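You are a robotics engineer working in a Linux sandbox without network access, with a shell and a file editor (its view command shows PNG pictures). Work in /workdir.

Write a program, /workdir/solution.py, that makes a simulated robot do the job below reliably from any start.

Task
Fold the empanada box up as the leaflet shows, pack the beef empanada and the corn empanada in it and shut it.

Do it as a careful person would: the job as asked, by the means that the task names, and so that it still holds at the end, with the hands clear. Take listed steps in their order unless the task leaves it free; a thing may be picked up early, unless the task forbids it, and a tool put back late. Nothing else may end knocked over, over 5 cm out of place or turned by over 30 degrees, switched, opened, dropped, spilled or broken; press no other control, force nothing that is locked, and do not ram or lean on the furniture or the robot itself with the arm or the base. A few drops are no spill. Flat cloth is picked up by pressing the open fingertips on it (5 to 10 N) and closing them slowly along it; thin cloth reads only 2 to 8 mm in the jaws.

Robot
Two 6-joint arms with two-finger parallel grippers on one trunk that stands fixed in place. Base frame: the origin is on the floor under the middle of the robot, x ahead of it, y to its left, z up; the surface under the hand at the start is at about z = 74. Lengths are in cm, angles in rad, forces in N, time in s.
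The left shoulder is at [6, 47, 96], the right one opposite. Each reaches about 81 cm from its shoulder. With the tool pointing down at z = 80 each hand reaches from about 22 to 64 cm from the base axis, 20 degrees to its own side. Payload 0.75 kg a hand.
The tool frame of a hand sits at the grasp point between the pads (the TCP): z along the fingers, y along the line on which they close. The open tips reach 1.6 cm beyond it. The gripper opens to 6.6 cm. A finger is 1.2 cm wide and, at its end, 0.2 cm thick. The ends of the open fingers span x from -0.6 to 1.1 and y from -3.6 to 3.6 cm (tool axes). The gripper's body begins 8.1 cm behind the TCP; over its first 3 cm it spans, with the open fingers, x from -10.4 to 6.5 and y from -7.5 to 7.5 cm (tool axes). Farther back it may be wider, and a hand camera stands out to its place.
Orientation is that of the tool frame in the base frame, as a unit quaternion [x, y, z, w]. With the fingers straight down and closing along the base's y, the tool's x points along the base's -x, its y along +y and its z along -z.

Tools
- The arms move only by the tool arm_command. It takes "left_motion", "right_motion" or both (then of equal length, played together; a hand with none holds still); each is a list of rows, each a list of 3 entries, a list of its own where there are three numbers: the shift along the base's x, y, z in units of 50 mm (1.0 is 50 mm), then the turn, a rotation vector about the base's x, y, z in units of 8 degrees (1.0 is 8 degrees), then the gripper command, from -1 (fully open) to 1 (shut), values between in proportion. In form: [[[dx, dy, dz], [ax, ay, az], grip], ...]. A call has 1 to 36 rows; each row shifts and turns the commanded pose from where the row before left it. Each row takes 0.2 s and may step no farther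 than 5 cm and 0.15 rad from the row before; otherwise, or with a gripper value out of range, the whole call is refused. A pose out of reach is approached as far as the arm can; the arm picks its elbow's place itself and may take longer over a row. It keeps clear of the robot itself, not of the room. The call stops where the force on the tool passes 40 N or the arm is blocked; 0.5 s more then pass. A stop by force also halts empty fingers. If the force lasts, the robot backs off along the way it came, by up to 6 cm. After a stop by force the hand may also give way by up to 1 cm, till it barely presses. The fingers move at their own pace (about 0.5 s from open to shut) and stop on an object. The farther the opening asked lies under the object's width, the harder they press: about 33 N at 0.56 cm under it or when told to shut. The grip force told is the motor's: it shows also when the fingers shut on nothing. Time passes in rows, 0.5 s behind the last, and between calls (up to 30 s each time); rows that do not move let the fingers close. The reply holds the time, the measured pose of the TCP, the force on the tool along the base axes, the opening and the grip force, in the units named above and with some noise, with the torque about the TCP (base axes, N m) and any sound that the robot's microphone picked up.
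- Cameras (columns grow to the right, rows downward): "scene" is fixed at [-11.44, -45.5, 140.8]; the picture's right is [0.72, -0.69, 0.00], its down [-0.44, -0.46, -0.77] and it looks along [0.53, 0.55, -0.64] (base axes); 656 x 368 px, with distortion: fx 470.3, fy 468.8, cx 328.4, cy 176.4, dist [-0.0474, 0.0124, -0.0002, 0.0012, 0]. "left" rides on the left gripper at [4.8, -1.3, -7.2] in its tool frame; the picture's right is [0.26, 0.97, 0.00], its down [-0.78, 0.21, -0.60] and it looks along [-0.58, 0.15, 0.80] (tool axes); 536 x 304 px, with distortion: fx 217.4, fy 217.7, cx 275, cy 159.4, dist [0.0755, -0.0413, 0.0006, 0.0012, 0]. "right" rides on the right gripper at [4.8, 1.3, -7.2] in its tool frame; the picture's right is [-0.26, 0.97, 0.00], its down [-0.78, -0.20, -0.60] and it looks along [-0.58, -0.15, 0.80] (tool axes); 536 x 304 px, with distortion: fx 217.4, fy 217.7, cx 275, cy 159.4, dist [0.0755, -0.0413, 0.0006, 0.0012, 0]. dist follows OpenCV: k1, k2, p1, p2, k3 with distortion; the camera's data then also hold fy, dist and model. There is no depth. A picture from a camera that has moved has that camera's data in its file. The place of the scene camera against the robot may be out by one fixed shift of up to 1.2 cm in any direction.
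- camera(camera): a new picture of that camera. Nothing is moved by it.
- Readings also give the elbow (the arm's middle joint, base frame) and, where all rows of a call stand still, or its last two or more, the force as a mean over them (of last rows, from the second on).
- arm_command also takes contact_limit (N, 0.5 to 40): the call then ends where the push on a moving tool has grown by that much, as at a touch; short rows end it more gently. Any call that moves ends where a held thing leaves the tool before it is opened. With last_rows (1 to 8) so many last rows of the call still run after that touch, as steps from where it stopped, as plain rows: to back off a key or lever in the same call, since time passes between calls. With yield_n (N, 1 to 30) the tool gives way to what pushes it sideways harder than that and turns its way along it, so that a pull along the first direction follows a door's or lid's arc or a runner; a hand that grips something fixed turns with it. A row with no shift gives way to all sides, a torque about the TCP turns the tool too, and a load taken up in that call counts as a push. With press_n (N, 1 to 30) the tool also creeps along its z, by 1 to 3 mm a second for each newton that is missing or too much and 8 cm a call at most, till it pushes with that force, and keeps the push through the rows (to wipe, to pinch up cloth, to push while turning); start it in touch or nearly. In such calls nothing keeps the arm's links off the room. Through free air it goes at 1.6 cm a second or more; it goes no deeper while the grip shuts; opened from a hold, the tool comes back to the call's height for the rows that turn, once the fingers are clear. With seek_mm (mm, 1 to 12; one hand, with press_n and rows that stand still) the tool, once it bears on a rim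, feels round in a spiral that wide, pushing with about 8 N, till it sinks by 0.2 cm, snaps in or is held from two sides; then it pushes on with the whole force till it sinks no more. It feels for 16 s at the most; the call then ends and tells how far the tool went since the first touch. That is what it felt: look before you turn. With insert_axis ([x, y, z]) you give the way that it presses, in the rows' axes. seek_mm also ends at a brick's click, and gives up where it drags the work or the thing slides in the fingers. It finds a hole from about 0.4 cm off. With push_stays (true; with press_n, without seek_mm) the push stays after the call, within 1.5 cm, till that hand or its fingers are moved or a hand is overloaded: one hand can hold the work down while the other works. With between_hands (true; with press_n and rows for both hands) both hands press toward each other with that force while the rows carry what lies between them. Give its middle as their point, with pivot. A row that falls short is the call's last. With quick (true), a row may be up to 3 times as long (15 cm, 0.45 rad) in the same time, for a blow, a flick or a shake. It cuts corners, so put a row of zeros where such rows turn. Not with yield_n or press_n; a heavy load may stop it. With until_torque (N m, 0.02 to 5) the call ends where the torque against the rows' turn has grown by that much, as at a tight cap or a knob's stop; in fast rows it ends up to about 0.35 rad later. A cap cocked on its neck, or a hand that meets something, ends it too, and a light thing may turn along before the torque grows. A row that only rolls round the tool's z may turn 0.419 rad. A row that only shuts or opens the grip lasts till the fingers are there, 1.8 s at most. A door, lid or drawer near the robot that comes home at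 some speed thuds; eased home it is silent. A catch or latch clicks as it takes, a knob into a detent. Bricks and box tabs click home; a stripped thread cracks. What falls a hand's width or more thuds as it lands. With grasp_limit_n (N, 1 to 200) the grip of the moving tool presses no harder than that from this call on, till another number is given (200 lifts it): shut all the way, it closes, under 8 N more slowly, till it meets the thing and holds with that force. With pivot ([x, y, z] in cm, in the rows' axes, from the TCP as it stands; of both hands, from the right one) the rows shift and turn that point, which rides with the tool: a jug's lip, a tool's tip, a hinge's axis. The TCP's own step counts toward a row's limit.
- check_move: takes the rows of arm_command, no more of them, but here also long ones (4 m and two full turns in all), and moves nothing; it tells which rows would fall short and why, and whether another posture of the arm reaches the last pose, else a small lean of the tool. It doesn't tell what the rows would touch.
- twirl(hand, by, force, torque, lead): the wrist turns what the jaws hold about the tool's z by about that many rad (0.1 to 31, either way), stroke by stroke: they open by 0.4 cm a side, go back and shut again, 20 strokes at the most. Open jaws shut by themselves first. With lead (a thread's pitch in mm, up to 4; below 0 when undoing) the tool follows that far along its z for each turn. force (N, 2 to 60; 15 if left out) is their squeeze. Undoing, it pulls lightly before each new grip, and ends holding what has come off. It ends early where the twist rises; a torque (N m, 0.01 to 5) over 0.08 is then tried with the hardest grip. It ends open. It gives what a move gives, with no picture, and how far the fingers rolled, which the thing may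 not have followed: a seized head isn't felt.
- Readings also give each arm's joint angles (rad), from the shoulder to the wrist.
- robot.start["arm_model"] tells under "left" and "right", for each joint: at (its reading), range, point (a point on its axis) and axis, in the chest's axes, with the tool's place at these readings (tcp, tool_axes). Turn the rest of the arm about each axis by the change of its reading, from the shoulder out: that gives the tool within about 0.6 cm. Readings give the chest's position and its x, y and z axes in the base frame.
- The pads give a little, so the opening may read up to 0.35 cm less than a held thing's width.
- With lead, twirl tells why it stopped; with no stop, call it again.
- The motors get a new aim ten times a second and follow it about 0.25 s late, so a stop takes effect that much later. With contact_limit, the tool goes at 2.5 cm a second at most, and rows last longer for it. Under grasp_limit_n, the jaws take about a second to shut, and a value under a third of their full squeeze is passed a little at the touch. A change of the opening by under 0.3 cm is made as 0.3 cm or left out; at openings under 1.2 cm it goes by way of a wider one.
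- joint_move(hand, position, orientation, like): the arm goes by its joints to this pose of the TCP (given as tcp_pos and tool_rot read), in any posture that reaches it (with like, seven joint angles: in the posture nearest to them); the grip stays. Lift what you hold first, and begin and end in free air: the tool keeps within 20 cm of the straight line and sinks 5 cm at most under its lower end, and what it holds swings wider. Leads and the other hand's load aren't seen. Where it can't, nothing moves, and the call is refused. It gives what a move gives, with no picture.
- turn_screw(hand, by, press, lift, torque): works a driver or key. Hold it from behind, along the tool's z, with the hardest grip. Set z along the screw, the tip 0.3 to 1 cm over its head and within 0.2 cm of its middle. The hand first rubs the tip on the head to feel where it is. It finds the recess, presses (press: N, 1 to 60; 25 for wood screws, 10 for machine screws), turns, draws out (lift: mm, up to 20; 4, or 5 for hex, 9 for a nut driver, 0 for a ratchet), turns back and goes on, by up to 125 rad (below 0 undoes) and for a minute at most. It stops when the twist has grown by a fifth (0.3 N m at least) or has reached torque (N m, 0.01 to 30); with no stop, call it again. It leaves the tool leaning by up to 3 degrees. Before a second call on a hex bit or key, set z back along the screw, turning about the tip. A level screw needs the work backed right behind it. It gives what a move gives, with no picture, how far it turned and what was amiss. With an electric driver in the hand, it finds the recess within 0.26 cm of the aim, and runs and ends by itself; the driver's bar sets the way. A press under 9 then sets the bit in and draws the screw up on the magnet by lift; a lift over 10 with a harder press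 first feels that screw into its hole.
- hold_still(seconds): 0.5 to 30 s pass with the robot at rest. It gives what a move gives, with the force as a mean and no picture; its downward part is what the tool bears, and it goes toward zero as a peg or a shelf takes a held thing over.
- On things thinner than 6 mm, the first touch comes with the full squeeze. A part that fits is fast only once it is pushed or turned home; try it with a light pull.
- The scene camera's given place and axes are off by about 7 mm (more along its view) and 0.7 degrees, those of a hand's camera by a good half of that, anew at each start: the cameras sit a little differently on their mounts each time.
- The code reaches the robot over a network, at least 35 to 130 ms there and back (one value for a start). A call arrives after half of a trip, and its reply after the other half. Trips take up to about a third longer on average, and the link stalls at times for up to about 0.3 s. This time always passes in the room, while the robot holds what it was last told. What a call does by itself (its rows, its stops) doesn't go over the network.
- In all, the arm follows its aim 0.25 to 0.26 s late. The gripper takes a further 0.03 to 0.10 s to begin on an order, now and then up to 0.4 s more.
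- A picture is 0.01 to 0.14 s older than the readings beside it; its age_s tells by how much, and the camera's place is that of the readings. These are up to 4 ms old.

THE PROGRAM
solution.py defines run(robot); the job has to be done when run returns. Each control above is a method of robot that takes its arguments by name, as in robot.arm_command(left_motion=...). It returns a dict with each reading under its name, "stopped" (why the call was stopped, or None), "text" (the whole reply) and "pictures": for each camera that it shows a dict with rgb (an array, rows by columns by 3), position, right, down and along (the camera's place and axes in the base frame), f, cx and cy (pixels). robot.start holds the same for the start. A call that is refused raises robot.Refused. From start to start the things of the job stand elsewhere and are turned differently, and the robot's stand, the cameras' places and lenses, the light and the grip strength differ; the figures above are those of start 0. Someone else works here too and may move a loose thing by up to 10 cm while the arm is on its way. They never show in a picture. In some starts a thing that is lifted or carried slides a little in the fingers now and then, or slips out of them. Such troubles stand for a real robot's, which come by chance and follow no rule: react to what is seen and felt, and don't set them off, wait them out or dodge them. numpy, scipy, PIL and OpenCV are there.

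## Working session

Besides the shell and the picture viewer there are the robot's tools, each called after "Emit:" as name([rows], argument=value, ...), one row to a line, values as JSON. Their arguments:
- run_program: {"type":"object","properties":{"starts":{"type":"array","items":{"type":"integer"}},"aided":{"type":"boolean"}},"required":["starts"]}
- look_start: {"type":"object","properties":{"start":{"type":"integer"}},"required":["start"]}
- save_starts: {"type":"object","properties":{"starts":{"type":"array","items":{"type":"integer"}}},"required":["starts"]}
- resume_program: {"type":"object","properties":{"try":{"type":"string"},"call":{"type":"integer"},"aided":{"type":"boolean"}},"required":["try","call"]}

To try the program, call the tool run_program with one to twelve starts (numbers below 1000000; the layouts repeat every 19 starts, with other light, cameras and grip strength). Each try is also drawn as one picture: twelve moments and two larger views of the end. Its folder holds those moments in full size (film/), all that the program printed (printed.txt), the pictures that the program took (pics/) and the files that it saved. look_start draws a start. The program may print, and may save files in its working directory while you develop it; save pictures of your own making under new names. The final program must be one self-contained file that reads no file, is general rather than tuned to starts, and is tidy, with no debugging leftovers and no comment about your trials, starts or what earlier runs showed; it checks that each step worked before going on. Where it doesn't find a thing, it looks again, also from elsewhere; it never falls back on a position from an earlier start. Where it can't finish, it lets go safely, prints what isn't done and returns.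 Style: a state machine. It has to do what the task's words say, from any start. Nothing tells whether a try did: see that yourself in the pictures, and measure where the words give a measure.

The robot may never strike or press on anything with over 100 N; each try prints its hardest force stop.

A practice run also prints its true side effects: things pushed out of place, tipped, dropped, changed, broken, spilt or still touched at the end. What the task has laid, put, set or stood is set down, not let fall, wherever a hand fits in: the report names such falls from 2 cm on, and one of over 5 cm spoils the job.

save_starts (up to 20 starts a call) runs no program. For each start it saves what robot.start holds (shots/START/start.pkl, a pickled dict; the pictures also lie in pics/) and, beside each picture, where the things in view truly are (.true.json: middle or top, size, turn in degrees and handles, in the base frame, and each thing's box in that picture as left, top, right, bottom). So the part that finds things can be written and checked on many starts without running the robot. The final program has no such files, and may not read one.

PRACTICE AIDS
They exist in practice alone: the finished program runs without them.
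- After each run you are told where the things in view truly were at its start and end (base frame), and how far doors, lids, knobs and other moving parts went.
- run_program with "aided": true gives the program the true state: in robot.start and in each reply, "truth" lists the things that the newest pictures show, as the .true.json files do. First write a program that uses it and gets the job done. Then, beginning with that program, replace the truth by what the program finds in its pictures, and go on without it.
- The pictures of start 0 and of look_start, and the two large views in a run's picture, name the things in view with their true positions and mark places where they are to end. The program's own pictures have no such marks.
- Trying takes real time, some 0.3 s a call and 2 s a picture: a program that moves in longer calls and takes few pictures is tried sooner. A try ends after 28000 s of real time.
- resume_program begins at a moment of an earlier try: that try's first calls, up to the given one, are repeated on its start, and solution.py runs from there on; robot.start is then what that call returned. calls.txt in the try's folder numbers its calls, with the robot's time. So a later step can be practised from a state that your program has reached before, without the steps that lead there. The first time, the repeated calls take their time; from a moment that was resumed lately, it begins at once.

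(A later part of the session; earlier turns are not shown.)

```bash
cd /workdir; cat solution.py; cat exp.py; cat devtools.py
```

```text
import sys; sys.path.insert(0,'/workdir')
from exp import *
def run(robot):
    g=start(robot,('020',26))
    for e in '+-': start_side(g,e); do(g,'side'+e)
    for n in('front ear-','back ear-','back ear+','front ear+','front'): do(g,n)
from devtools import *
def make(name,a): return FrontRoll(a) if name=='front' else Ear(name,a) if 'ear' in name else Fold(name,a)
def suits(g,job):
    def f(pose,least):
        s=job.stance(g,pose,least); return s[0] if s else 0
    return f
def place(g,job):
    for _ in range(3):
        s=job.stance(g,g.belief.pose)
        if s and s[0]>0.55: return s
        m=plan_move(g,suits(g,job),s[0]+0.15 if s else 0)
        if not m: break
        g.log('MOVE',m[0].hand,r1(m[0].point),m[0].pressed,r1(m[1][0]*[1,1,57.3]),'->',r1(m[1][-1]*[1,1,57.3]),len(m[1]))
        park(g,g.arms[OTHER[m[0].hand]]); move_box(g,*m); park(g,g.right); see(g)
    return job.stance(g,g.belief.pose)
def begin(g,job,s):
    score,hand,way,h=s; spot,R,pivot,lean=h.spot,h.R,h.pivot,h.lean; arm,holder=g.arms[hand],g.arms[OTHER[hand]]
    g.log('JOB',job.name,f'{score:.2f}',hand,way,'hold',r1(spot),lean,r1(R[:,2])); g.mem['s']=s
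    park(g,arm); g.approach(holder,spot+3*UP,R,pivot,h.gap)
    g.play(g.path(holder).to(spot+0.6*UP).to(spot,push=-HOLD_FORCE*UP,rows=4))
    g.approach(arm,*job.hover(way))
    try: check_box(g,arm)
    except Moved as e: g.log('CHECK',e)
    return arm,holder,way
def see(g,about=ZERO):
    try: observe(g,about)
    except Trouble as e:
        g.log('OBSERVE FAILED',e); g.belief.expect_box(*(vec(g.spy.pose())+[0.25,0.05,0]),0.2,0.01); g.snap()
def finish(g,arm,holder,about=ZERO):
    park(g,arm)
    if holder: g.play(g.path(holder).to(push=ZERO,rows=2).by(4*UP)); park(g,holder)
    see(g,about)
def do(g,name):
    job=make(name,g.belief.angles); s=place(g,job)
    if not s: raise Trouble('no stance for '+name)
    arm,holder,way=begin(g,job,s); job.perform(g,arm,holder,way)
    for n in([name,'top','inner'] if name=='front' else [name]): g.belief.expect_angle(n,74 if 'ear' in n else 81 if 'side' in n else 90,10)
    finish(g,arm,holder,vec(0,18,0) if name[:4] in('wing','flap') else ZERO)

def start_side(g,end):
    jobs=[SideStart(e+' ear'+end,g.belief.angles) for e in('back','front')]
    class Any:
        def stance(s,g,pose,least=0):
            b=[(j.stance(g,pose,least),j) for j in jobs]; b=[x for x in b if x[0]]
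            if not b: return None
            st,s.job=max(b,key=lambda x:x[0][0]); return st
    a=Any(); s=place(g,a)
    if not s: raise Trouble('no stance for start '+end)
    arm,holder,way=begin(g,a.job,s); a.job.perform(g,arm,holder,way); g.belief.expect_angle('side'+end,14,5); g.belief.expect_angle(a.job.name,6,4); finish(g,arm,holder)

def start(robot,resume=None,aid=True):
    if os.environ.get('MOCK') or not resume:
        g=DevRig(robot); g.aid=aid and not os.environ.get('MOCK'); survey(g); g.snap()
    else: g=DevRig(robot,resume); g.aid=aid
    return g
"development only: logging, snapshots, truth"
import sys,os,glob,pickle,types,time,re
def load(parts=None):
    m=types.ModuleType('sol'); sys.modules['sol']=m
    for f in sorted(glob.glob('/workdir/src/[a-y]_*.py')): exec(compile(open(f).read(),f,'exec'),m.__dict__)
    return m
S=load(); globals().update({k:v for k,v in S.__dict__.items() if not k.startswith('__')})
TN={'front':'front wall','top':'wall top','inner':'inner wall','back':'back wall','lid':'lid','flap':'lid flap','side+':'right side','side-':'left side','front ear+':'right front ear','front ear-':'left front ear','back ear+':'right back ear','back ear-':'left back ear','wing+':'right lid wing','wing-':'left lid wing'}
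SH={'front':'F','top':'T','inner':'I','back':'B','lid':'L','flap':'Fl','side+':'S+','side-':'S-','front ear+':'Ef+','front ear-':'Ef-','back ear+':'Eb+','back ear-':'Eb-','wing+':'W+','wing-':'W-'}
r1=lambda x,n=1:np.round(np.asarray(x,float),n).tolist()
class Spy:
    "wraps the robot: counts calls, keeps the newest truth, logs"
    def __init__(s,robot,n=0): s._r=robot; s.n=n; s.start=robot.start; s.Refused=robot.Refused; s.T={}; s.last={}; s.t=0; s.f=open('log.txt','w'); s.note(robot.start); s.tag=''; s.t=0
    def note(s,r):
        s.fresh={t['name']:t for t in r.get('truth',[]) or []}; s.T.update(s.fresh); s.t=r.get('time_s',s.t)
    def log(s,*a): print(*a,file=s.f,flush=True)
    def ang(s,n): return s.T.get('empanada box '+TN[n],{}).get('now',0)
    def pose(s): b=s.T['empanada box']; return b['centre'][0],b['centre'][1],rad(b['yaw'])
    def state(s,names=None):
        b=s.fresh.get('empanada box'); o=f"{b['centre'][0]},{b['centre'][1]},{b['yaw']:.0f}"+(f" z{b['centre'][2]-74.15:.1f}" if b['centre'][2]>74.25 else '')+(f" t{b['tilt']}" if b['tilt'] else '') if b else 'box?'
        last=s.last; now={n:(lambda a:round(a,1) if abs(a)<6 and abs(a)>0.45 else round(a))(s.fresh['empanada box '+t]['now']) for n,t in TN.items() if 'empanada box '+t in s.fresh}
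        s.last={**last,**now}; return o+' '+' '.join(f'{SH[n]}={a}' for n,a in now.items() if a!=last.get(n,0))
    def __getattr__(s,k):
        def call(**kw):
            r=getattr(s._r,k)(**kw); s.n+=1; s.note(r); return r
        return call
def sheet(ims,cols,path='/workdir/v/a.png'):
    h,w=ims[0].shape[:2]; ims=[cv2.resize(i,(w,h)) for i in ims]
    while len(ims)%cols: ims.append(np.zeros_like(ims[0]))
    cv2.imwrite(path,np.vstack([np.hstack(ims[i:i+cols]) for i in range(0,len(ims),cols)]))
def draw(view,m,sc=1):
    im=cv2.resize(view.rgb[...,::-1].astype(np.uint8),None,fx=sc,fy=sc,interpolation=cv2.INTER_CUBIC)
    if m is not None:
        for uv,k,ok,h in zip(m.pixels,m.kind,m.matched,m.hidden):
            if ok or not h: cv2.circle(im,tuple(np.round((uv+0.5)*sc-0.5).astype(int).tolist()),1,[(0,255,0),(255,255,0),(255,0,255)][k] if ok else (0,0,255),-1)
    return im
class DevRig(Rig):
    def __init__(s,robot,resume=None):
        s.spy=Spy(robot,resume[1] if resume else 0); super().__init__(s.spy); s.snaps={}; s.log=s.spy.log; s.rec=[]; s.aid=False; hook(s)
        if resume:
            s.snaps={k:v for k,v in pickle.load(open(glob.glob(f'/workdir/runs/{resume[0]}_*')[0]+'/snaps.pkl','rb')).items() if k<=resume[1]}
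            s.belief,s.arms,s.spy.T,s.mem,s.room=pickle.loads(s.snaps[max(s.snaps)]); s.left,s.right=s.arms['left'],s.arms['right']; s.read(robot.start)
        else: s.mem={}
    def snap(s): s.snaps[s.spy.n]=pickle.dumps((s.belief,s.arms,s.spy.T,s.mem,s.room)); pickle.dump(s.snaps,open('snaps.pkl','wb'))
    def play(s,*paths,tag='',**kw):
        err=None
        try: super().play(*paths,**kw)
        except Trouble as e: err=e
        o=f'{s.spy.n} {tag or sys._getframe(1).f_code.co_name}'
        if o.endswith('travel') and not err: s.snap(); return
        for p in paths:
            a=p.arm; P,R=a.pose(); P2,R2=a.aim(); e=(P+R@a.pivot-P2-R2@a.pivot)@p.axes
            o+=f" |{a.hand[0]} e{r1(e,2)} {deg(norm(rotvec(R@R2.T))):.1f} F{r1(vec(s.reply[a.hand+'_ft_force'])@p.axes,0)}".replace('.0,',',').replace('.0]',']').replace(', ',',')+(f" o{a.opening}/{s.reply[a.hand+'_finger_force']:.0f}" if a.opening<6.5 and a.opening>0.03 else '')
        ex=[l for l in s.reply['text'].split('\n') if l and not l.startswith(('time_s','left_','right_','chest','left joints','right joints','stops so far'))]
        s.log(o,'|',s.spy.state(),*ex,*([f'TROUBLE {err}'] if err else [])); s.snap()
        if err: raise err
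    def wait(s,t): super().wait(t); s.log(s.spy.n,'wait',s.spy.state()); s.snap()
    def jump(s,*a): super().jump(*a); s.snap()
    def view(s,camera,picture=None):
        if picture is None:
            picture=s.robot.camera(camera=camera)['pictures'][camera]
        v=super().view(camera,picture); v.n=s.spy.n
        pickle.dump(dict(pic=picture,camera=camera,joints=getattr(v,'joints',None),mount=getattr(v,'mount',None),belief=s.belief,truth=s.spy.fresh,T=s.spy.T),open(f'v{v.n:03d}_{camera}.pkl','wb'))
        cv2.imwrite(f'p{v.n:03d}_{camera}.png',picture['rgb'][:,:,::-1]); s.snap()
        if s.aid: s.aided_angles()
        return v
    def aided_angles(s,dev=3):
        for n in TN: s.belief.expect_angle(n,s.spy.ang(n),dev if abs(s.spy.ang(n))>1.5 else 0.5)
    def peek(s,camera,absorb=True,aided=True):
        v=s.view(camera); b=s.belief
        if aided: s.aided_angles()
        R,t,J,C=b.prediction(v); f=fit_box(v,R,t,b.angles,C)
        if f is None: s.log(v.n,'no fit'); return
        m=f[2]; cv2.imwrite(f'p{v.n:03d}_{camera}.png',draw(v,m)); q=m.matched.sum()/max(1,(~m.hidden).sum())
        if absorb and q>0.5: b.absorb(J,C,f[0],f[1])
        s.log(v.n,'look',camera,f'{m.matched.sum()}/{(~m.hidden).sum()} d',r1(f[0][:3],2),r1(deg(f[0][3:6])),'sd',r1(np.sqrt(np.diag(f[1]))[:3],2),'box',r1(b.mean[b.BOX[:2]]),f'{deg(b.mean[b.BOX[5]]):.1f}','|',s.spy.state(),'|',' '.join(f'{SH[n]}~{b.angle(n):.0f}' for n in TN if abs(b.angle(n)-s.spy.ang(n))>3)); s.snap(); return f

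_match=S.match_box
def hook(g):
    def match(belief,view,guess=None):
        p0=belief.pose; ok=_match(belief,view,guess); m=getattr(view,'marks',None); d=belief.pose-p0
        if m is not None: cv2.imwrite(f'p{view.n:03d}_{view.camera}.png',draw(view,m))
        t=g.spy.T.get('empanada box'); e=f" err{r1(belief.pose[:2]-t['centre'][:2])},{deg(wrap(belief.pose[2]-rad(t['yaw']))):.0f}" if t else ''
        g.log(view.n,'look',view.camera[0],'ok' if ok else 'BAD',f'{m.matched.sum()}/{(~m.hidden).sum()}' if m is not None else '',f'd{r1(d[:2],2)},{deg(d[2]):.1f}'+e,'|',g.spy.state(),'|',' '.join(f'{SH[n]}~{belief.angle(n):.0f}' for n in TN if abs(belief.angle(n)-g.spy.ang(n))>4 and g.spy.T)); g.snap(); return ok
    S.match_box=match
```

```bash
cd /workdir; cat src/a_geom.py src/c_motion.py
```

```text
import copy

import cv2
import numpy as np
from scipy.sparse import coo_matrix
from scipy.sparse.csgraph import dijkstra
from scipy.spatial import cKDTree
from scipy.spatial.distance import cdist
from scipy.spatial.transform import Rotation

# ---------------------------------------------------------------- geometry (cm, rad, N)

TABLE = 74.0
rad, deg, norm = np.radians, np.degrees, np.linalg.norm


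def vec(*values):
    return np.array(values[0] if len(values) == 1 else values, float)


EX, EY, UP = np.eye(3)
ZERO = np.zeros(3)


def turn(rotvec):
    return Rotation.from_rotvec(rotvec).as_matrix()


def rotvec(matrix):
    return Rotation.from_matrix(matrix).as_rotvec()


def turn_z(angle):
    return turn(np.multiply.outer(angle, UP))


def turn_y(angle):
    return turn(np.multiply.outer(angle, EY))


def wrap(angle):
    return (angle + np.pi) % (2 * np.pi) - np.pi


def unit(v):
    return v / (norm(v, axis=-1, keepdims=True) + 1e-12)


def apply(matrices, vectors):
    return np.einsum('...ij,...j->...i', matrices, vectors)


def tool_axes(along, closing):
    """Tool orientation with the fingers along `along`, closing as near to `closing` as can be."""
    z = unit(vec(along))
    y = unit(closing - z * np.dot(closing, z))
    return np.column_stack([np.cross(y, z), y, z])


def leaning(toward, degrees):
    """Direction of fingers that point down and, by so many degrees, toward a level direction."""
    return np.sin(rad(degrees)) * unit(vec(toward)) - np.cos(rad(degrees)) * UP


# ---------------------------------------------------------------- the arms

SIGN = {'left': -1.0, 'right': 1.0}
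UPPER_ARM, FOREARM, HAND_LENGTH, ELBOW_BEND = 30.586, 30.0, 19.98, 0.1962
JOINT_LOW = vec(-3.0, -1.75, 0.1, -2.9, 0.2, -2.98)
JOINT_HIGH = vec(3.0, 1.19, 3.0, 2.9, 2.15, 2.98)
JOINT_STIFFNESS = vec(50, 265, 227, 78, 37, 10.4)
OPEN = 6.6
TIP = vec(0.35, 0, 1.78)


def finger(side, gap=OPEN):
    """The end of one finger's inner face in the tool frame."""
    return TIP + side * gap / 2 * EY


def shoulder(hand):
    return vec(6.01, -47 * SIGN[hand], 96.0)


def linkage(hand, q):
    """Tool position and orientation, and a point and the direction of each joint's axis."""
    s, base = SIGN[hand], shoulder(hand)
    waist = turn_z(s * q[0])
    elbow = base + waist @ turn_y(q[1] + ELBOW_BEND)[:, 2] * UPPER_ARM
    forearm = waist @ turn_y(q[1] + q[2])
    wrist = elbow + forearm[:, 2] * FOREARM
    rolled = forearm @ turn_z(s * q[3])
    tool = rolled @ turn_y(q[4]) @ turn_z(s * q[5])
    points = vec(base, base, elbow, wrist, wrist, wrist)
    axes = vec(s * UP, waist[:, 1], waist[:, 1], s * forearm[:, 2], rolled[:, 1], s * tool[:, 2])
    return wrist + tool[:, 2] * HAND_LENGTH, tool, points, axes


def inverse(hand, p, R):
    """Joint angles for tool poses (any number of them); NaN where the wrist is out of reach."""
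    s = SIGN[hand]
    w = p - R[..., 2] * HAND_LENGTH - shoulder(hand)
    heading, level = np.arctan2(w[..., 1], w[..., 0]), np.hypot(w[..., 0], w[..., 1])
    span, slope = np.hypot(level, w[..., 2]), np.arctan2(level, w[..., 2])
    with np.errstate(invalid='ignore'):
        upper = slope - np.arccos((UPPER_ARM**2 + span**2 - FOREARM**2) / (2 * UPPER_ARM * span))
        fore = slope + np.arccos((FOREARM**2 + span**2 - UPPER_ARM**2) / (2 * FOREARM * span))
    c, n = np.cos(heading)[..., None], np.sin(heading)[..., None]
    outward, across = c * R[..., 0, :] + n * R[..., 1, :], c * R[..., 1, :] - n * R[..., 0, :]
    c, n = np.cos(fore)[..., None], np.sin(fore)[..., None]
    normal, along = c * outward - n * R[..., 2, :], n * outward + c * R[..., 2, :]
    return np.stack([s * heading, upper - ELBOW_BEND, fore - upper + ELBOW_BEND,
                     s * np.arctan2(across[..., 2], normal[..., 2]),
                     np.arccos(np.clip(along[..., 2], -1, 1)),
                     s * np.arctan2(along[..., 1], -along[..., 0])], -1)


def joint_margin(q):
    return np.nan_to_num(np.minimum(q - JOINT_LOW, JOINT_HIGH - q), nan=-1).min(-1)


def gravity_torques(hand, q):
    _, tool, points, axes = linkage(hand, q)
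    base, elbow, wrist = points[0], points[2], points[3]
    masses = ((0.79, base + 0.7 * (elbow - base), 2), (0.73, elbow + 0.6 * (wrist - elbow), 3),
              (0.85, wrist + 7.5 * tool[:, 2], 6))
    torques = np.zeros(6)
    for mass, centre, n in masses:
        torques[:n] += mass * 0.0981 * (np.cross(centre - points[:n], -UP) * axes[:n]).sum(1)
    return torques


# ---------------------------------------------------------------- the box
# Box frame: origin on the table under the floor's middle, y from the front wall to the lid.
# Panels that come in pairs end in '+' or '-', by the sign of their x.

HALF = 0.15


def both_halves(half):
    return half + [(-x, y) for x, y in half[::-1]]


def blank_panels():
    """Each panel's parent, a point of its hinge, the way out from the hinge, and its flat outline."""
    panels = {
        'floor': (None, (0, 0), (0, 0), both_halves([(8.15, -7.65), (8.15, 7.65)])),
        'front': ('floor', (0, -7.65), (0, -1), both_halves([(8.15, -12.15), (8.15, -7.65)])),
        'top': ('front', (0, -12.15), (0, -1), both_halves([(7.8, -12.85), (7.8, -12.15)])),
        'inner': ('top', (0, -12.85), (0, -1), both_halves([(7.53, -17.17), (7.8, -12.85)])),
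        'back': ('floor', (0, 7.65), (0, 1), both_halves([(8.15, 7.65), (8.15, 12.15)])),
        'lid': ('back', (0, 12.15), (0, 1), both_halves([(7.72, 12.15), (7.72, 26.45)])),
        'flap': ('lid', (0, 26.45), (0, 1), both_halves([(7.12, 26.45), (5.97, 30.03)]))}
    for s, end in ((1, '+'), (-1, '-')):
        pairs = {
            'side': ('floor', (8.15, 0), (1, 0), [(8.15, -7.32), (12.62, -7.32), (12.62, 7.32), (8.15, 7.32)]),
            'front ear': ('side' + end, (10.4, -7.32), (0, -1),
                          [(8.35, -7.32), (8.35, -13.14), (11.4, -13.14), (12.4, -11.3), (12.4, -7.32)]),
            'back ear': ('side' + end, (10.4, 7.32), (0, 1),
                         [(8.35, 7.32), (12.45, 7.32), (12.45, 10.5), (11.4, 12.4), (8.35, 12.4)]),
            'wing': ('lid', (7.72, 20.5), (1, 0), [(7.72, 12.58), (9.45, 13.65), (10.55, 15.15),
                                                   (11.37, 16.75), (11.37, 24.25), (7.72, 25.75)])}
        for name, (parent, hinge, out, outline) in pairs.items():
            panels[name + end] = (parent, (s * hinge[0], hinge[1]), (s * out[0], out[1]),
                                  [(s * x, y) for x, y in outline[::s]])
    return panels


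PANELS = blank_panels()
NAMES = list(PANELS)
INDEX = {name: i for i, name in enumerate(NAMES)}
COUNT = len(NAMES)
PARENT = [INDEX.get(PANELS[name][0], -1) for name in NAMES]
HINGE = vec([[*PANELS[name][1], HALF] for name in NAMES])
OUT = vec([[*PANELS[name][2], 0] for name in NAMES])
AXIS = np.cross(OUT, UP)
OUTLINE = [vec(PANELS[name][3]) for name in NAMES]
WIDTH = vec([((OUTLINE[i] - HINGE[i, :2]) @ OUT[i, :2]).max() for i in range(COUNT)])


def ancestors(i):
    return [i] + ancestors(PARENT[i]) if i > 0 else []


MOVED_BY = np.array([[j in ancestors(i) for j in range(COUNT)] for i in range(COUNT)])


def panel_frames(angles):
    """Each panel's turn and shift from its flat place, in the box frame."""
    R, t = turn(AXIS * angles[:, None]), np.zeros((COUNT, 3))
    for i in range(1, COUNT):
        k = PARENT[i]
        R[i] = R[k] @ R[i]
        t[i] = R[k] @ HINGE[i] + t[k] - R[i] @ HINGE[i]
    return R, t


def beyond_outline(outline, xy):
    """How far points lie outside a convex, anticlockwise outline (negative inside)."""
    edges = np.roll(outline, -1, 0) - outline
    normals = unit(np.column_stack([edges[:, 1], -edges[:, 0]]))
    return (xy @ normals.T - (outline * normals).sum(1)).max(-1)


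def first_panel(frames, eye, rays, skip=None):
    """The first panel that each ray meets (-1 for none), and how far along the ray."""
    nearest, panel = np.full(len(rays), np.inf), np.full(len(rays), -1)
    for i, (R, t) in enumerate(zip(*frames)):
        origin, d = (eye - t) @ R, rays @ R
        s = (HALF - origin[2]) / np.where(np.abs(d[:, 2]) < 1e-9, 1e-9, d[:, 2])
        hit = (s > 0) & (s < nearest) & (beyond_outline(OUTLINE[i], origin[:2] + s[:, None] * d[:, :2]) < 0)
        if skip is not None:
            hit &= skip != i
        nearest[hit], panel[hit] = s[hit], i
    return panel, nearest


def edge_samples(spacing=0.55):
    """Points along all panel edges: panel, hinge there (-1 on a cut edge), place, direction, way out."""
    rows = []
    for i, outline in enumerate(OUTLINE):
        joined = [j for j in range(COUNT) if i == PARENT[j] or j == PARENT[i]]
        for a, b in zip(outline, np.roll(outline, -1, 0)):
            along, n = unit(b - a), max(1, int(norm(b - a) / spacing))
            out = vec(along[1], -along[0])
            for p in a + np.outer((np.arange(n) + 0.5) / n, b - a):
                hinges = [max(i, j) for j in joined if beyond_outline(OUTLINE[j], p + 0.05 * out) < 0]
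                rows.append((i, hinges[0] if hinges else -1, *p, HALF, *along, 0, *out, 0))
    rows = vec(rows)
    return rows[:, 0].astype(int), rows[:, 1].astype(int), rows[:, 2:5], rows[:, 5:8], rows[:, 8:11]


EDGE_PANEL, EDGE_HINGE, EDGE_POINT, EDGE_ALONG, EDGE_OUT = edge_samples()


# ---------------------------------------------------------------- moving

class Trouble(Exception):
    """A step did not go as it should."""


class Path:
    """True tool poses, one per row, each with a jaw gap and the force that the tool is to exert."""

    def __init__(self, arm, origin=ZERO, axes=np.eye(3)):
        self.arm, self.origin, self.axes, self.keys = arm, origin, axes, []
        p, R = arm.aim()
        self.p, self.R = (p - origin) @ axes, axes.T @ R
        self.gap, self.push, self.pivot = arm.gap, arm.push @ axes, arm.pivot

    def put(self, point, R, pivot=None, gap=None, push=None):
        """One row that puts `pivot` (tool frame), where the push acts, at `point`."""
        self.pivot = self.pivot if pivot is None else pivot
        self.gap = self.gap if gap is None else gap
        self.push = self.push if push is None else vec(push)
        self.p, self.R = point - R @ self.pivot, R
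        self.keys.append((self.origin + self.axes @ self.p, self.axes @ R, self.gap,
                          self.axes @ self.push, self.pivot))
        return self

    def to(self, point=None, R=None, pivot=None, gap=None, push=None, step=2.5, twist=0.1, rows=1):
        """A straight line of the pivot, with an even turn and an even change of the push."""
        pivot = self.pivot if pivot is None else pivot
        start, axes, force = self.p + self.R @ pivot, self.R, self.push
        shift = ZERO if point is None else point - start
        rotation = ZERO if R is None else rotvec(R @ axes.T)
        more = ZERO if push is None else vec(push) - force
        rows = int(np.ceil(max(rows, norm(shift) / step, norm(rotation) / twist)))
        for share in np.arange(1, rows + 1) / rows:
            self.put(start + share * shift, turn(share * rotation) @ axes, pivot, gap, force + share * more)
        return self

    def by(self, shift, **options):
        return self.to(self.p + self.R @ self.pivot + shift, **options)


class Arm:
    """Turns true poses into rows, making up for the joints' friction, sag and softness."""

    def __init__(self, hand, belief):
        self.hand, self.belief = hand, belief
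        self.gap, self.push, self.pivot, self.mounted = OPEN, ZERO, TIP, False

    def read(self, reply):
        self.read_p = vec(reply[self.hand + '_tcp_pos'])
        self.read_R = Rotation.from_quat(reply[self.hand + '_tool_rot']).as_matrix()
        self.q = inverse(self.hand, self.read_p, self.read_R)
        listed = np.delete(vec(reply[self.hand + '_joint angles']), 2)
        if not np.abs(self.q - listed).max() < 0.02:
            self.q = listed
        self.opening = reply[self.hand + '_opening']

    def pose(self):
        return self.belief.tool(self.hand, self.q)

    def point(self, pivot=TIP):
        p, R = self.pose()
        return p + R @ pivot

    def holds_card(self):
        return 0.08 < self.opening < 0.5

    def aim(self):
        return self.belief.tool(self.hand, self.aim_q)

    def lag(self, q):
        """How far the joints sag, and how far friction holds them back."""
        weight = gravity_torques(self.hand, q)
        return (-weight * vec(0, 0.0029, 0.0024, 0.013, 0.027, 0),
                vec(0.0045, 0.003 + 0.0013 * abs(weight[1]), 0.0075, 0.0025, 0.0018, 0.004))

    def settle(self, commanded=None):
        """Aim at where the arm now is; `commanded` is the pose that the robot holds, if that has changed."""
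        self.commanded = self.commanded if commanded is None else commanded
        self.aim_q, self.push = self.q, ZERO
        sag, band = self.lag(self.q)
        lead = np.nan_to_num(inverse(self.hand, *self.commanded) - self.q) - sag
        self.friction = np.clip(lead / band, -1, 1)
        self.rest = lead - band * self.friction

    def row(self, p, R, gap, push, pivot):
        """Shift and turn of the commanded pose that bring the tool to this true pose with this push."""
        q = self.belief.joints(self.hand, p, R)
        moved = q - self.aim_q
        self.friction = np.clip(self.friction + moved / 0.001, -1, 1)
        self.rest = self.rest * np.exp(-np.abs(moved) / 0.02)
        sag, band = self.lag(q)
        p, R, points, axes = linkage(self.hand, q)
        torques = np.cross(axes, p + R @ pivot - points) @ push / 100
        p, R = linkage(self.hand, q + sag + band * self.friction + self.rest + torques / JOINT_STIFFNESS)[:2]
        shift, rotation = p - self.commanded[0], rotvec(R @ self.commanded[1].T)
        self.commanded, self.aim_q, self.gap, self.push, self.pivot = (p, R), q, gap, push, pivot
        return shift, rotation, 1 - 2 * gap / OPEN


class Rig:
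    """The robot's two arms and three cameras."""

    def __init__(self, robot):
        self.robot, self.belief, self.room = robot, Belief(), Room()
        self.arms = {hand: Arm(hand, self.belief) for hand in SIGN}
        self.left, self.right = self.arms['left'], self.arms['right']
        self.read(robot.start)
        for arm in self.arms.values():
            arm.settle((arm.read_p, arm.read_R))

    def read(self, reply):
        self.reply = reply
        for arm in self.arms.values():
            arm.read(reply)

    def view(self, camera, picture=None):
        view = View(picture or self.robot.camera(camera=camera)['pictures'][camera])
        view.camera = camera
        if camera in self.arms:
            arm = self.arms[camera]
            view.joints, view.mount = arm.q, (arm.read_R.T @ view.R, (view.t - arm.read_p) @ arm.read_R)
        self.hide_hands(view)
        return view

    def hide_hands(self, view):
        """Blank out the parts of a view that show the robot's hands."""
        R, t = self.belief.camera(view)
        mask = np.zeros(view.light.shape, np.uint8)
        for arm in self.arms.values():
            p, axes = arm.pose()
            if arm.hand == view.camera:
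                for side in (1, -1):
                    corners = (FINGER_HULL + arm.opening / 2 * EY) * [1, side, 1]
                    pixels = view.project(p + corners @ axes.T, R, t)[0]
                    cv2.fillConvexPoly(mask, cv2.convexHull(pixels.round().astype(np.int32)), 1)
            else:
                pixels, depth = view.project(hand_balls(p, axes, arm.opening), R, t)
                for pixel, distance, radius in zip(pixels, depth, RADII):
                    if distance > 2 * radius:
                        cv2.circle(mask, pixel.round().astype(int).tolist(), int(view.focal[0] * radius / distance), 1, -1)
        view.blank_out(mask)

    def path(self, arm):
        """A new path for this arm, in the box frame."""
        return Path(arm, *on_table(self.belief.pose))

    def on_box(self, point):
        origin, axes = on_table(self.belief.pose)
        return (point - origin) @ axes

    def play(self, *paths, **options):
        """Play paths together; raises Trouble where one is out of reach or is cut short."""
        length = max(len(path.keys) for path in paths)
        for path in paths:
            path.keys += path.keys[-1:] * (length - len(path.keys))
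            q = self.belief.joints(path.arm.hand, *(vec([key[k] for key in path.keys]) for k in (0, 1)), sag=False)
            if joint_margin(q).min() < -0.03:
                raise Trouble(f'out of the {path.arm.hand} arm\'s reach')
        rows = {path.arm.hand + '_motion': [] for path in paths}
        for keys in zip(*(path.keys for path in paths)):
            steps = [path.arm.row(*key) for path, key in zip(paths, keys)]
            parts = 1 + int(max(max(norm(shift) / 4.8, norm(rotation) / 0.143) for shift, rotation, _ in steps))
            for motion, (shift, rotation, grip) in zip(rows.values(), steps):
                motion += [[(shift / 5 / parts).tolist(), (deg(rotation) / 8 / parts).tolist(), float(grip)]] * parts
        for first in range(0, len(motion), 36):
            self.read(self.robot.arm_command(**{k: v[first:first + 36] for k, v in rows.items()}, **options))
            if self.reply['stopped'] or 'out of reach' in self.reply['text']:
                for arm in self.arms.values() if self.reply['stopped'] else [path.arm for path in paths]:
                    arm.settle((arm.read_p, arm.read_R))
                raise Trouble(self.reply['stopped'] or 'a move fell short')

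    def wait(self, seconds):
        self.read(self.robot.hold_still(seconds=seconds))

    def jump(self, arm, q):
        """A move by the joints through free air, which also fixes the commanded pose."""
        p, R = linkage(arm.hand, q)[:2]
        self.read(self.robot.joint_move(hand=arm.hand, position=p.tolist(), like=np.insert(q, 2, 0).tolist(),
                                        orientation=Rotation.from_matrix(R).as_quat().tolist()))
        arm.settle((p, R))

    def leeway(self, arm, joints, gap):
        """The least gap between a hand at these joint angles and the table, the box, the room or the other arm."""
        other = self.arms[OTHER[arm.hand]]
        balls = vec([hand_balls(*self.belief.tool(arm.hand, q), gap) for q in joints])
        gaps = np.minimum(self.room.clearance(balls), balls[..., 2] - TABLE)
        if self.belief.has_box:
            gaps = np.minimum(gaps, cKDTree(standing_points(self.belief.angles)).query(self.on_box(balls))[0])
        balls = np.concatenate([balls, [forearm_balls(arm.hand, q) for q in joints]], 1)
        others = np.concatenate([hand_balls(*other.pose(), other.gap), forearm_balls(other.hand, other.q)])
        radii = np.concatenate([RADII, [3.3] * 4])
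        return min((gaps - RADII).min(), apart(balls, radii, others[None], radii).min())

    def travel(self, arm, p, R, gap=OPEN, pivot=TIP):
        """Through free air to a tool pose in the base frame, by the lowest way that keeps clear."""
        (p0, R0), best = arm.aim(), None
        for rise, drop in ((0, 0), (3, 3), (0, 8), (8, 0), (8, 8), (14, 14), (20, 20)):
            level = max(p0[2] + rise, p[2] + drop)
            stops = vec([arm.aim_q, self.belief.joints(arm.hand, vec(*p0[:2], level if rise else p0[2]), R0),
                         self.belief.joints(arm.hand, vec(*p[:2], level if drop else p[2]), R),
                         self.belief.joints(arm.hand, p, R)])
            if joint_margin(stops[1:]).min() < -0.03:
                continue
            joints = np.concatenate([np.linspace(a, b, 2 + int(np.abs((b - a) * [18, 18, 14, 9, 9, 8]).max()))[1:]
                                     for a, b in zip(stops, stops[1:]) if np.abs(b - a).max() > 0.02]
                                    + [stops[-1:]])
            leeway = min(self.leeway(arm, joints, max(gap, arm.gap)), 2.5)
            if best is None or leeway > best[0] + 0.3:
                best = leeway, joints
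            if leeway >= 2.2:
                break
        if best is None or best[0] < 0:
            raise Trouble(f'no free way for the {arm.hand} hand')
        path = Path(arm)
        for q in best[1]:
            there, axes = self.belief.tool(arm.hand, q)
            path.put(there + axes @ pivot, axes, pivot, gap, ZERO)
        self.play(path)

    def approach(self, arm, point, R, pivot, gap):
        """Travel till `pivot` is at a point of the box frame."""
        origin, axes = on_table(self.belief.pose)
        self.travel(arm, origin + axes @ (point - R @ pivot), axes @ R, gap, pivot)
```

```bash
cd /workdir; cat src/d_room.py src/e_plan.py src/f_steps.py
```

```text
# ---------------------------------------------------------------- keeping clear

PLATE_FRONT, PLATE_TOP = 18.0, 83.5
BOARD_HALF, BOARD_LOADED = vec(7.5, 10.5), 3.5
LEAFLET_HALF, LEAFLET_DEEP, LEAFLET_HIGH = 21.0, 19.3, 26.5
FINGER_BALLS = vec([0.4, 0.2, 0.7, 0.8], [0.4, 0.5, -1.3, 1.3], [0.4, 0.9, -3.8, 1.7], [0.3, 1.3, -6.5, 2.0])
BODY_BALLS = vec([0, 5.2, -10, 2.6], [0, -5.2, -10, 2.6], [0, 0, -10, 3.0], [-4.5, 0, -13, 2.6], [-8, 0, -12, 3.2],
                 [4.2, 0, -9, 2.4], [0, 0, -14.5, 3.8], [0, 0, -19.5, 3.6])
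FINGER_HULL = vec([-0.08, 0, 1.67], [0.91, 0, 1.67], [0.91, 0.2, 1.67], [-1.8, 0, -5.6], [2.35, 1.7, -3.2], [-1.8, 5, -5.6],
                  [1.6, 5, -4.4])
RADII = np.concatenate([FINGER_BALLS[:, 3].repeat(2), BODY_BALLS[:, 3]])
BODY = slice(2 * len(FINGER_BALLS), None)


def hand_balls(p, R, gap):
    """Centres of balls (RADII) that cover a hand, from the fingertips to the wrist."""
    sides = np.tile([1, -1], len(FINGER_BALLS))
    local = np.concatenate([FINGER_BALLS[:, :3].repeat(2, 0), BODY_BALLS[:, :3]])
    local[:len(sides), 1] *= sides
    spread = np.concatenate([sides, np.zeros(len(BODY_BALLS))])[:, None] * EY / 2
    local = local + spread * np.asarray(gap)[..., None, None]
    return p[..., None, :] + local @ np.swapaxes(R, -1, -2)


def forearm_balls(hand, q):
    elbow, wrist = linkage(hand, q)[2][2:4]
    return wrist + np.outer([0.2, 0.4, 0.6, 0.8], elbow - wrist)


def apart(a, radii_a, b, radii_b):
    """The gap between each set of balls in `a` and each set in `b`."""
    gaps = [(cdist(a.reshape(-1, 3), balls) - radii_b).min(1).reshape(len(a), -1) - radii_a for balls in b]
    return np.min(gaps, 2).T


def beyond_rectangle(points, pose, half):
    """Level distance of points from a rectangle at pose (x, y, yaw); negative inside."""
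    local = np.abs((points[..., :2] - pose[:2]) @ turn_z(pose[2])[:2, :2]) - half
    return norm(np.maximum(local, 0), axis=-1) + np.minimum(local.max(-1), 0)


def card_points(angles):
    """Points on the edges and across the faces of all panels, in the box frame, and their panels."""
    R, t = panel_frames(angles)
    middles = vec([[*outline.mean(0), HALF] for outline in OUTLINE])
    rim, panel = EDGE_POINT[::2], EDGE_PANEL[::2]
    points = np.concatenate([rim, (rim + middles[panel])[::2] / 2, middles])
    panel = np.concatenate([panel, panel[::2], np.arange(COUNT)])
    return apply(R[panel], points) + t[panel], panel


def standing_points(*states):
    """Points of the panels that stand up from the table in any of these states."""
    points = np.concatenate([card_points(angles)[0] for angles in states])
    return np.concatenate([points[points[:, 2] > 0.9], [[0, 0, -99]]])


class Room:
    """The table top (a convex outline), the serving board and the leaflet's foot (x, y, yaw each)."""

    def __init__(self):
        self.table = self.board = self.leaflet = None

    def clearance(self, points):
        """Distance of points from the robot's plate, the loaded board and the leaning leaflet."""
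        x, height = points[..., 0], points[..., 2] - TABLE
        gap = np.hypot(np.maximum(x - PLATE_FRONT, 0), np.maximum(points[..., 2] - PLATE_TOP, 0))
        if self.board is not None:
            gap = np.minimum(gap, np.hypot(np.maximum(beyond_rectangle(points, self.board, BOARD_HALF), 0),
                                           np.maximum(height - BOARD_LOADED, 0)))
        if self.leaflet is not None:
            local = (points[..., :2] - self.leaflet[:2]) @ turn_z(self.leaflet[2])[:2, :2]
            slope = unit(vec(LEAFLET_DEEP, LEAFLET_HIGH))
            face = np.maximum(height * slope[0] - local[..., 0] * slope[1], height - LEAFLET_HIGH)
            gap = np.minimum(gap, np.hypot(np.maximum(face, 0), np.maximum(np.abs(local[..., 1]) - LEAFLET_HALF, 0)))
        return gap

    def flat_clearance(self, points):
        """Level distance of points on the table from the board and the leaflet."""
        gap = np.full(points.shape[:-1], 99.0)
        if self.board is not None:
            gap = beyond_rectangle(points, self.board, BOARD_HALF)
        if self.leaflet is not None:
            middle = self.leaflet + turn_z(self.leaflet[2]) @ EX * LEAFLET_DEEP / 2
            gap = np.minimum(gap, beyond_rectangle(points, middle, vec(LEAFLET_DEEP / 2, LEAFLET_HALF)))
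        return gap

    def inside_table(self, points):
        return -beyond_outline(self.table, points[..., :2])


# ---------------------------------------------------------------- choosing where the hands go
# Scores are 0 at the limit of what can be done and 1 where it is comfortable.

OTHER = {'left': 'right', 'right': 'left'}
HOLD_FORCE = 23.0


def on_table(pose):
    """Origin and axes of a box at pose (x, y, yaw)."""
    return vec(pose[0], pose[1], TABLE), turn_z(pose[2])


class Poses:
    """Tool poses in the box frame; the last axis runs over the moments of one stroke."""

    def __init__(self, strokes):
        self.p, self.R, self.gap = (vec([[key[k] for key in keys] for keys in strokes]) for k in range(3))
        self.balls = hand_balls(self.p, self.R, self.gap)
        self.above_table = (self.balls[..., 2] - RADII)[..., BODY].min((1, 2))

    def comfort(self, rig, hand, pose, spare=0.0, among=slice(None)):
        """How well an arm reaches each stroke and keeps clear of the room, with the box at `pose`."""
        origin, axes = on_table(pose)
        q = rig.belief.joints(hand, origin + self.p[among] @ axes.T, axes @ self.R[among], sag=False)
        score = np.minimum((joint_margin(q).min(-1) - 0.02 - spare) / 0.12, self.above_table[among] / 1.5)
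        near = score > 0
        gaps = rig.room.clearance(origin + self.balls[among][near] @ axes.T) - RADII
        score[near] = np.minimum(score[near], (gaps.min((1, 2)) - 0.5) / 2.5)
        return score


class Hold:
    """Fingertips pressed on a spot of the box."""

    def __init__(self, spot, R, lean, gap):
        self.spot, self.R, self.lean, self.gap = spot, R, lean, gap
        self.pivot = TIP - 0.5 * EX * np.sign(np.round(R[2, 0], 2))
        self.key = spot - R @ self.pivot, R, gap


def clear_of(holds, standing):
    balls = Poses([[hold.key] for hold in holds]).balls[:, 0]
    free = (cKDTree(standing).query(balls)[0] - RADII).min(1) > 0.7
    return [hold for hold, ok in zip(holds, free) if ok]


def holds_on(panels, standing):
    """Ways to press both open fingertips on these flat panels, clear of the standing ones."""
    outlines = [OUTLINE[INDEX[name]] for name in panels]
    spots = vec([(x, y, 2 * HALF) for x in np.arange(-9.9, 10, 3.3) for y in np.arange(-15.3, 26, 2.9)])
    holds = []
    for heading in rad(np.arange(0, 360, 30)):
        toward = turn_z(heading) @ EX
        across = np.cross(toward, UP)
        rim = spots[:, None, :2] + vec([a * 4.2 * across + b * 0.9 * toward for a in (1, -1) for b in (1, -1)])[:, :2]
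        inside = (np.min([beyond_outline(outline, rim) for outline in outlines], 0) < 0).all(1)
        for lean in (-18, 5, 20, 31, 40):
            R = tool_axes(leaning(toward, lean), -across)
            holds += [Hold(spot, R, lean, OPEN) for spot in spots[inside]]
    return clear_of(holds, standing)


def holds_from_behind(standing):
    """Ways to press the shut fingertips on the floor, reaching in between the back ears."""
    return clear_of([Hold(vec(x, y, 2 * HALF), tool_axes(leaning(turn_z(rad(skew)) @ -EY, lean), closing), lean, 0)
                     for x in (-2, 0, 2) for y in (2, 3.5, 5) for skew in range(-45, 46, 15) for lean in (20, 31, 40)
                     for closing in (np.cross(turn_z(rad(skew)) @ EY, UP), -np.cross(turn_z(rad(skew)) @ EY, UP), UP, -UP)],
                    standing)


class Job:
    """A step done by one hand while the other presses the box on the table.

    A subclass gives `ways` to do it, their `keys` (tool poses) and `load` (the twist on the holding hand).
    """

    def prepare(self, holds):
        self.holds = holds
        self.work = Poses([self.keys(way) for way in self.ways])
        self.hold = Poses([[hold.key] for hold in holds])
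        gaps = apart(self.hold.balls[:, 0], RADII, self.work.balls.reshape(len(self.ways), -1, 3),
                     np.tile(RADII, self.work.p.shape[1])).T
        spots = vec([hold.spot for hold in holds])
        twist = vec([self.load(way, spots) for way in self.ways])
        self.together = np.minimum((gaps - 1.0) / 3.0, (125 - twist) / 70)
        self.liking = (vec([self.like(way) for way in self.ways])[:, None] - twist / 500
                       - vec([abs(hold.lean) for hold in holds]) / 400)

    def like(self, way):
        return 0.0

    def stance(self, rig, pose, least=0.0):
        """The best (score, working hand, way, hold) with the box at `pose`; None if all score under `least`."""
        best = None
        for hand in SIGN:
            work = self.work.comfort(rig, hand, pose)
            ways = np.flatnonzero(work > least)
            holds = np.flatnonzero((self.together[ways] > least).any(0))
            if len(holds) == 0:
                continue
            hold = self.hold.comfort(rig, OTHER[hand], pose, 0.06, holds)
            score = np.minimum(np.minimum(work[ways, None], hold), self.together[np.ix_(ways, holds)])
            liked = np.where(score > least, np.minimum(score, 1) + self.liking[np.ix_(ways, holds)], -np.inf)
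            i, j = np.unravel_index(liked.argmax(), liked.shape)
            if score[i, j] > least and (best is None or liked[i, j] > best[0]):
                best = (liked[i, j], min(score[i, j], 1), hand, self.ways[ways[i]], self.holds[holds[j]])
        return best and best[1:]


# ---------------------------------------------------------------- folding

TRAY_FLAT = ('floor', 'front', 'top', 'inner', 'back')
CREASING = 20


def with_angle(angles, name, degrees):
    return np.where(np.arange(COUNT) == INDEX[name], rad(degrees), angles)


def lying_flat(angles, names):
    """Those of these panels that lie on the table."""
    return [name for name in names if np.abs(angles[MOVED_BY[INDEX[name]]]).sum() < rad(6)]


class EdgeLift(Job):
    """Carries a flat panel's edge up on a leaning fingertip."""

    PUSH, CARRY = 9.0, 40

    def __init__(self, name, width, places, leans, skews=(0, -30, 30)):
        i = INDEX[name]
        self.name, self.width, self.hinge, self.out, self.axis = name, width, HINGE[i], OUT[i], AXIS[i]
        self.ways = [(place, skew, side, lean) for place in places for skew in skews for side in (1, -1)
                     for lean in leans]

    def like(self, way):
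        return -abs(way[1]) / 150 - way[3] / 150

    def load(self, way, spots):
        return self.PUSH * np.abs((spots - self.hinge) @ self.axis - way[0])

    def tool(self, way):
        """The tool's axes, and the leading corner of its lower fingertip."""
        _, skew, side, lean = way
        out = turn_z(rad(skew)) @ self.out
        R = tool_axes(leaning(-out, lean), side * out)
        return R, finger(side) - 0.5 * EX * np.sign(np.round(R[:, 0] @ self.out, 3))

    def at(self, way, out, height):
        return self.hinge + way[0] * self.axis + out * self.out + (height - HALF) * UP

    def along(self, degrees):
        return np.cos(rad(degrees)) * self.out + np.sin(rad(degrees)) * UP

    def on(self, way, degrees, radius, under=0.0):
        return self.hinge + way[0] * self.axis + radius * self.along(degrees) - under * self.along(degrees + 90)

    def hover(self, way):
        R, pivot = self.tool(way)
        return self.at(way, self.width + 0.7, 4.0), R, pivot, OPEN

    def touch_down(self, rig, arm, way):
        """Set the fingertip on the table outside the edge; returns the height that it reads there."""
        R, pivot = self.tool(way)
        landing = self.at(way, self.width + 0.6, 0)
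        rig.play(rig.path(arm).to(landing + 0.7 * UP, R, pivot, OPEN).to(landing, push=-4 * UP, step=0.25).to(rows=1))
        return rig.on_box(arm.point(pivot))[2] * UP

    def lift_edge(self, rig, arm, holder, way):
        """Press on the edge and carry it up far enough to leave a lasting bend."""
        level = self.touch_down(rig, arm, way)
        path = rig.path(arm).to(self.at(way, self.width, 0) + level, push=-self.PUSH * self.out - 2 * UP, rows=6)
        for height in np.concatenate([np.arange(1, 7) * 0.07, np.arange(0.8, rad(self.CARRY) * self.width, 0.5)]):
            degrees = deg(height / self.width)
            path.put(self.on(way, degrees, self.width, HALF) + level, path.R, push=-self.PUSH * self.along(degrees)
                     + min(self.PUSH / 4, 6 * height - 2) * self.along(degrees + 90))
        rig.play(path, rig.path(holder).to(rows=2).to(push=(self.PUSH - 5) * self.out - HOLD_FORCE * UP, rows=4))
        rig.play(rig.path(arm).to(self.on(way, 0.6 * self.CARRY, self.width + 0.6), push=ZERO, rows=4)
                 .to(self.at(way, self.width + 0.9, 0.5), step=1.0),
                 rig.path(holder).to(push=-HOLD_FORCE * UP, rows=4))


class SideStart(EdgeLift):
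    """Gets a side off the table: lifts the tip of one of its ears, grips that and pulls the side up by it."""

    PUSH, CARRY, RAISE = 7.0, 45, 42

    def __init__(self, ear, angles):
        super().__init__(ear, WIDTH[INDEX[ear]], (0,), (14, 26), (0,))
        self.side = PARENT[INDEX[ear]]
        self.prepare(holds_on(['floor'], standing_points(angles, with_angle(angles, NAMES[self.side], self.RAISE))))

    def load(self, way, spots):
        return np.maximum(super().load(way, spots), 60 - 12 * spots @ self.out)

    def grip(self, way, raised=0.0):
        """The fingertips' place and the tool's axes on the ear, with the side at this angle."""
        slope, swing = 90 - max(way[3], 33), turn(rad(raised) * AXIS[self.side])
        return (HINGE[self.side] + swing @ (self.on(way, slope, 2.6) - HINGE[self.side]),
                swing @ tool_axes(-self.along(slope), way[2] * self.out))

    def keys(self, way):
        R, pivot = self.tool(way)
        grips = (self.grip(way, raised) for raised in (0, self.RAISE))
        return [(self.at(way, self.width + 1, 0) - R @ pivot, R, OPEN)] + [(p - R @ TIP, R, 3) for p, R in grips]

    def perform(self, rig, arm, holder, way):
        for attempt in range(4):
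            if attempt or rig.belief.angle(self.name) < 12:
                self.lift_edge(rig, arm, holder, way)
            point, R = self.grip(way)
            path = rig.path(arm).to(self.at(way, self.width + 0.9, 0.5), R, finger(way[2]))
            path.to(self.at(way, self.width - 0.9, 0.55), rows=3).to(point, pivot=TIP, gap=4.0, rows=3)
            rig.play(path.to(gap=0, rows=4).to(rows=2))
            if arm.holds_card():
                break
            rig.play(rig.path(arm).to(gap=OPEN, rows=2).to(*self.hover(way)))
        else:
            raise Trouble('the ear did not come up')
        path = rig.path(arm)
        for raised in (*np.linspace(5, self.RAISE, 7), self.RAISE, self.RAISE, 30, 22, 15):
            point, R = self.grip(way, raised)
            tangent = unit(np.cross(AXIS[self.side], point - HINGE[self.side]))
            path.put(point, R, push=min(4.5, raised / 3) * tangent)
        rig.play(path)
        inward = -0.8 * np.sign(self.hinge[0]) * EX
        path = rig.path(arm).to(gap=3.0, push=ZERO, rows=3).by(-4.5 * R[:, 2])
        path.to(self.at(way, 2.8, 5) + inward, self.tool(way)[0], gap=0).to(self.at(way, 3.0, 1.6) + inward, step=1.2)
        rig.play(path.to(self.at(way, 3.7, 0.35) + inward, push=-7 * UP, rows=4).to(rows=2))
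        rig.wait(CREASING / 2)
        rig.play(rig.path(arm).by(4 * UP, push=ZERO))


class Fold(EdgeLift):
    """Folds a side, a wing or the flap right over, so that it springs back to upright."""

    def __init__(self, name, angles):
        super().__init__(name, WIDTH[INDEX[name]], (-2.3, 0, 2.3) if 'wing' in name else (-5.7, 0, 5.7),
                         (22,))
        self.over = 136 if 'side' in name else 170
        if 'side' in name:
            panels = lying_flat(angles, ('floor', 'front', 'back', 'lid'))
            self.bent_end = np.sign(angles[INDEX['back ear' + name[-1]]] - angles[INDEX['front ear' + name[-1]]])
        else:
            panels = lying_flat(angles, ('lid', 'wing+', 'wing-', 'flap'))
        self.prepare(holds_on([other for other in panels if other != name],
                              standing_points(*(with_angle(angles, name, a) for a in (30, 90, 130, self.over)))))

    def load(self, way, spots):
        if 'side' not in self.name:
            return super().load(way, spots)
        y, pushed = spots[:, 1], self.at(way, 0, 0)[1]
        tipping = np.select([y > 12.15, y > 7.65, y < -7.65], [12.15 - pushed, 7.65 - pushed, pushed + 7.65])
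        pinning_ear = (y * self.bent_end > 1) & (y < 13)
        return np.max([0.7 * super().load(way, spots), 10 * tipping, 100 * pinning_ear], 0)

    def keys(self, way):
        R, pivot = self.tool(way)
        points = (self.at(way, self.width + 0.8, 0), self.on(way, 70, self.width + 2),
                  self.on(way, self.over, self.width - 1, 0.3))
        return [(point - R @ pivot, R, OPEN) for point in points]

    def perform(self, rig, arm, holder, way):
        level = self.touch_down(rig, arm, way)
        radius = self.width - 1.1

        def sweep(path, angles):
            for degrees in angles:
                path.put(self.on(way, degrees, radius + np.interp(degrees, (15, 60), (0.6, 0)), 0.2), path.R,
                         push=(2 + 8 * (degrees / 176)**2) * self.along(degrees + 90))
            return path

        path = rig.path(arm).to(self.at(way, self.width - 0.5, 0) + level, push=-3 * self.out - 1.5 * UP, rows=5)
        rig.play(sweep(path, [7, 12, *np.linspace(19, self.over, 14)]).to(rows=2))
        rig.wait(CREASING)
        path = sweep(rig.path(arm), np.linspace(self.over - 10, 100, 4))
        rig.play(path.to(self.on(way, 65, radius + 0.5, 0.3), push=ZERO, rows=3).by(4 * UP))


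class Ear(Job):
    """Grips an ear of a standing side from above and twists it round its crease."""

    UPRIGHT, OVER = 87, 122

    def __init__(self, name, angles):
        i, side = INDEX[name], PARENT[INDEX[name]]
        self.name, self.swing = name, turn(rad(self.UPRIGHT) * AXIS[side])
        self.hinge = HINGE[side] + HINGE[i, 1] * EY + 1.9 * self.swing @ OUT[side]
        self.now, self.outward = deg(angles[i]), OUT[side]
        self.ways = [(slant, side) for slant in (0, -15, 15) for side in (1, -1)]
        self.prepare(holds_on(lying_flat(angles, TRAY_FLAT + ('lid',)),
                              standing_points(*(with_angle(angles, name, a) for a in (0, 45, 90, self.OVER)))))

    def like(self, way):
        return -abs(way[0]) / 100

    def load(self, way, spots):
        return 2 * norm(spots - self.hinge, axis=1)

    def grip(self, way, degrees):
        """The fingertips' place and the tool's axes with the ear at this angle."""
        slant, side = way
        i = INDEX[self.name]
        axes = self.swing @ turn(rad(degrees) * AXIS[i])
        fingers = np.sin(rad(slant)) * OUT[i] - np.cos(rad(slant)) * self.outward
        return self.hinge + axes @ OUT[i] * (2.9 + slant / 40), axes @ tool_axes(fingers, side * UP)

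    def hover(self, way):
        point, R = self.grip(way, self.now)
        return point + 5 * UP, R, TIP, OPEN

    def keys(self, way):
        return [(point - R @ TIP, R, 3) for point, R in (self.grip(way, a) for a in np.linspace(self.now, self.OVER, 4))]

    def perform(self, rig, arm, holder, way):
        def twist(path, start, end):
            for degrees in np.linspace(start, end, 2 + int(abs(end - start) / 7))[1:]:
                path.put(*self.grip(way, degrees))
            return path

        point, R = self.grip(way, self.now)
        rig.play(rig.path(arm).to(point + 3.5 * UP, R, TIP, 5.0).to(point, step=1.2).to(gap=0, rows=5).to(rows=2))
        if not arm.holds_card():
            raise Trouble('the ear is not in the fingers')
        rig.play(twist(rig.path(arm), self.now, self.OVER))
        rig.wait(CREASING)
        rig.play(twist(rig.path(arm), self.OVER, 0.62 * self.OVER).to(gap=3.0, rows=4).by(5 * UP, step=1.5))


class FrontRoll(EdgeLift):
    """Bends the inner wall up, raises the front wall by it, curls it over the ears and pinches it home."""

    PUSH, CARRY = 7.0, 65
    # the inner fingertip's way: how far inside the front crease and how high, the tool's lean, the jaws' gap
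    RISE = ((-10.8, 0.9, 38, 0), (-7.0, 0.9, 38, 0), (-5.4, 1.6, 38, 0), (-4.6, 3.2, 38, 0), (-3.4, 4.7, 35, 0),
            (-1.7, 5.8, 30, 0), (0.1, 6.3, 24, 0))
    CURL = ((1.6, 6.3, 18, 2), (2.7, 5.9, 13, 4.4), (3.3, 5.2, 8, 4.6), (3.4, 4.3, 4, 4.6), (3.3, 3.2, 0, 4.4),
            (2.8, 2.0, 0, 3.6))

    def __init__(self, angles):
        super().__init__('top', 5.02, (0,), (22,), (0,))
        self.prepare(holds_from_behind(standing_points(angles)))

    def load(self, way, spots):
        return np.maximum(super().load(way, spots), 10 + 14 * spots[:, 1])

    def stop(self, way, inside, height, lean, gap):
        return (vec(0, HINGE[INDEX['front'], 1] + inside, height),
                tool_axes(leaning(EY, lean), way[2] * self.out), finger(-way[2], gap), gap)

    def keys(self, way):
        R, pivot = self.tool(way)
        stops = [(self.at(way, self.width + 1, 0), R, pivot, OPEN)]
        stops += [self.stop(way, *stop) for stop in (self.RISE[0], self.CURL[1], self.CURL[-1])]
        return [(point - R @ pivot, R, gap) for point, R, pivot, gap in stops]

    def perform(self, rig, arm, holder, way):
        if rig.belief.angle('front') + rig.belief.angle('top') + rig.belief.angle('inner') < 20:
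            self.lift_edge(rig, arm, holder, way)
        point, R, pivot, gap = self.stop(way, *self.RISE[0])
        path = rig.path(arm).to(point + UP, R, pivot, gap, rows=4).to(point)
        for stops in [self.RISE[1:]] + [[stop] for stop in self.CURL]:
            for stop in stops:
                after, R, pivot, gap = self.stop(way, *stop)
                path.to(after, R, pivot, gap, (2 if stop in self.RISE else 5) * unit(after - point), step=0.7, rows=2)
                point = after
            rig.play(path)
            path = rig.path(arm)
        rig.play(path.to(self.stop(way, 0.35, 1.6, 0, 0)[0], pivot=TIP, gap=0, push=-2 * UP, rows=5).to(rows=6))
        rig.play(rig.path(arm).to(gap=3.0, push=ZERO, rows=4).by(6 * UP))
```

Emit:
run_program(starts=[])

```text
refused: 1 to 12 whole numbers below 1000000
```

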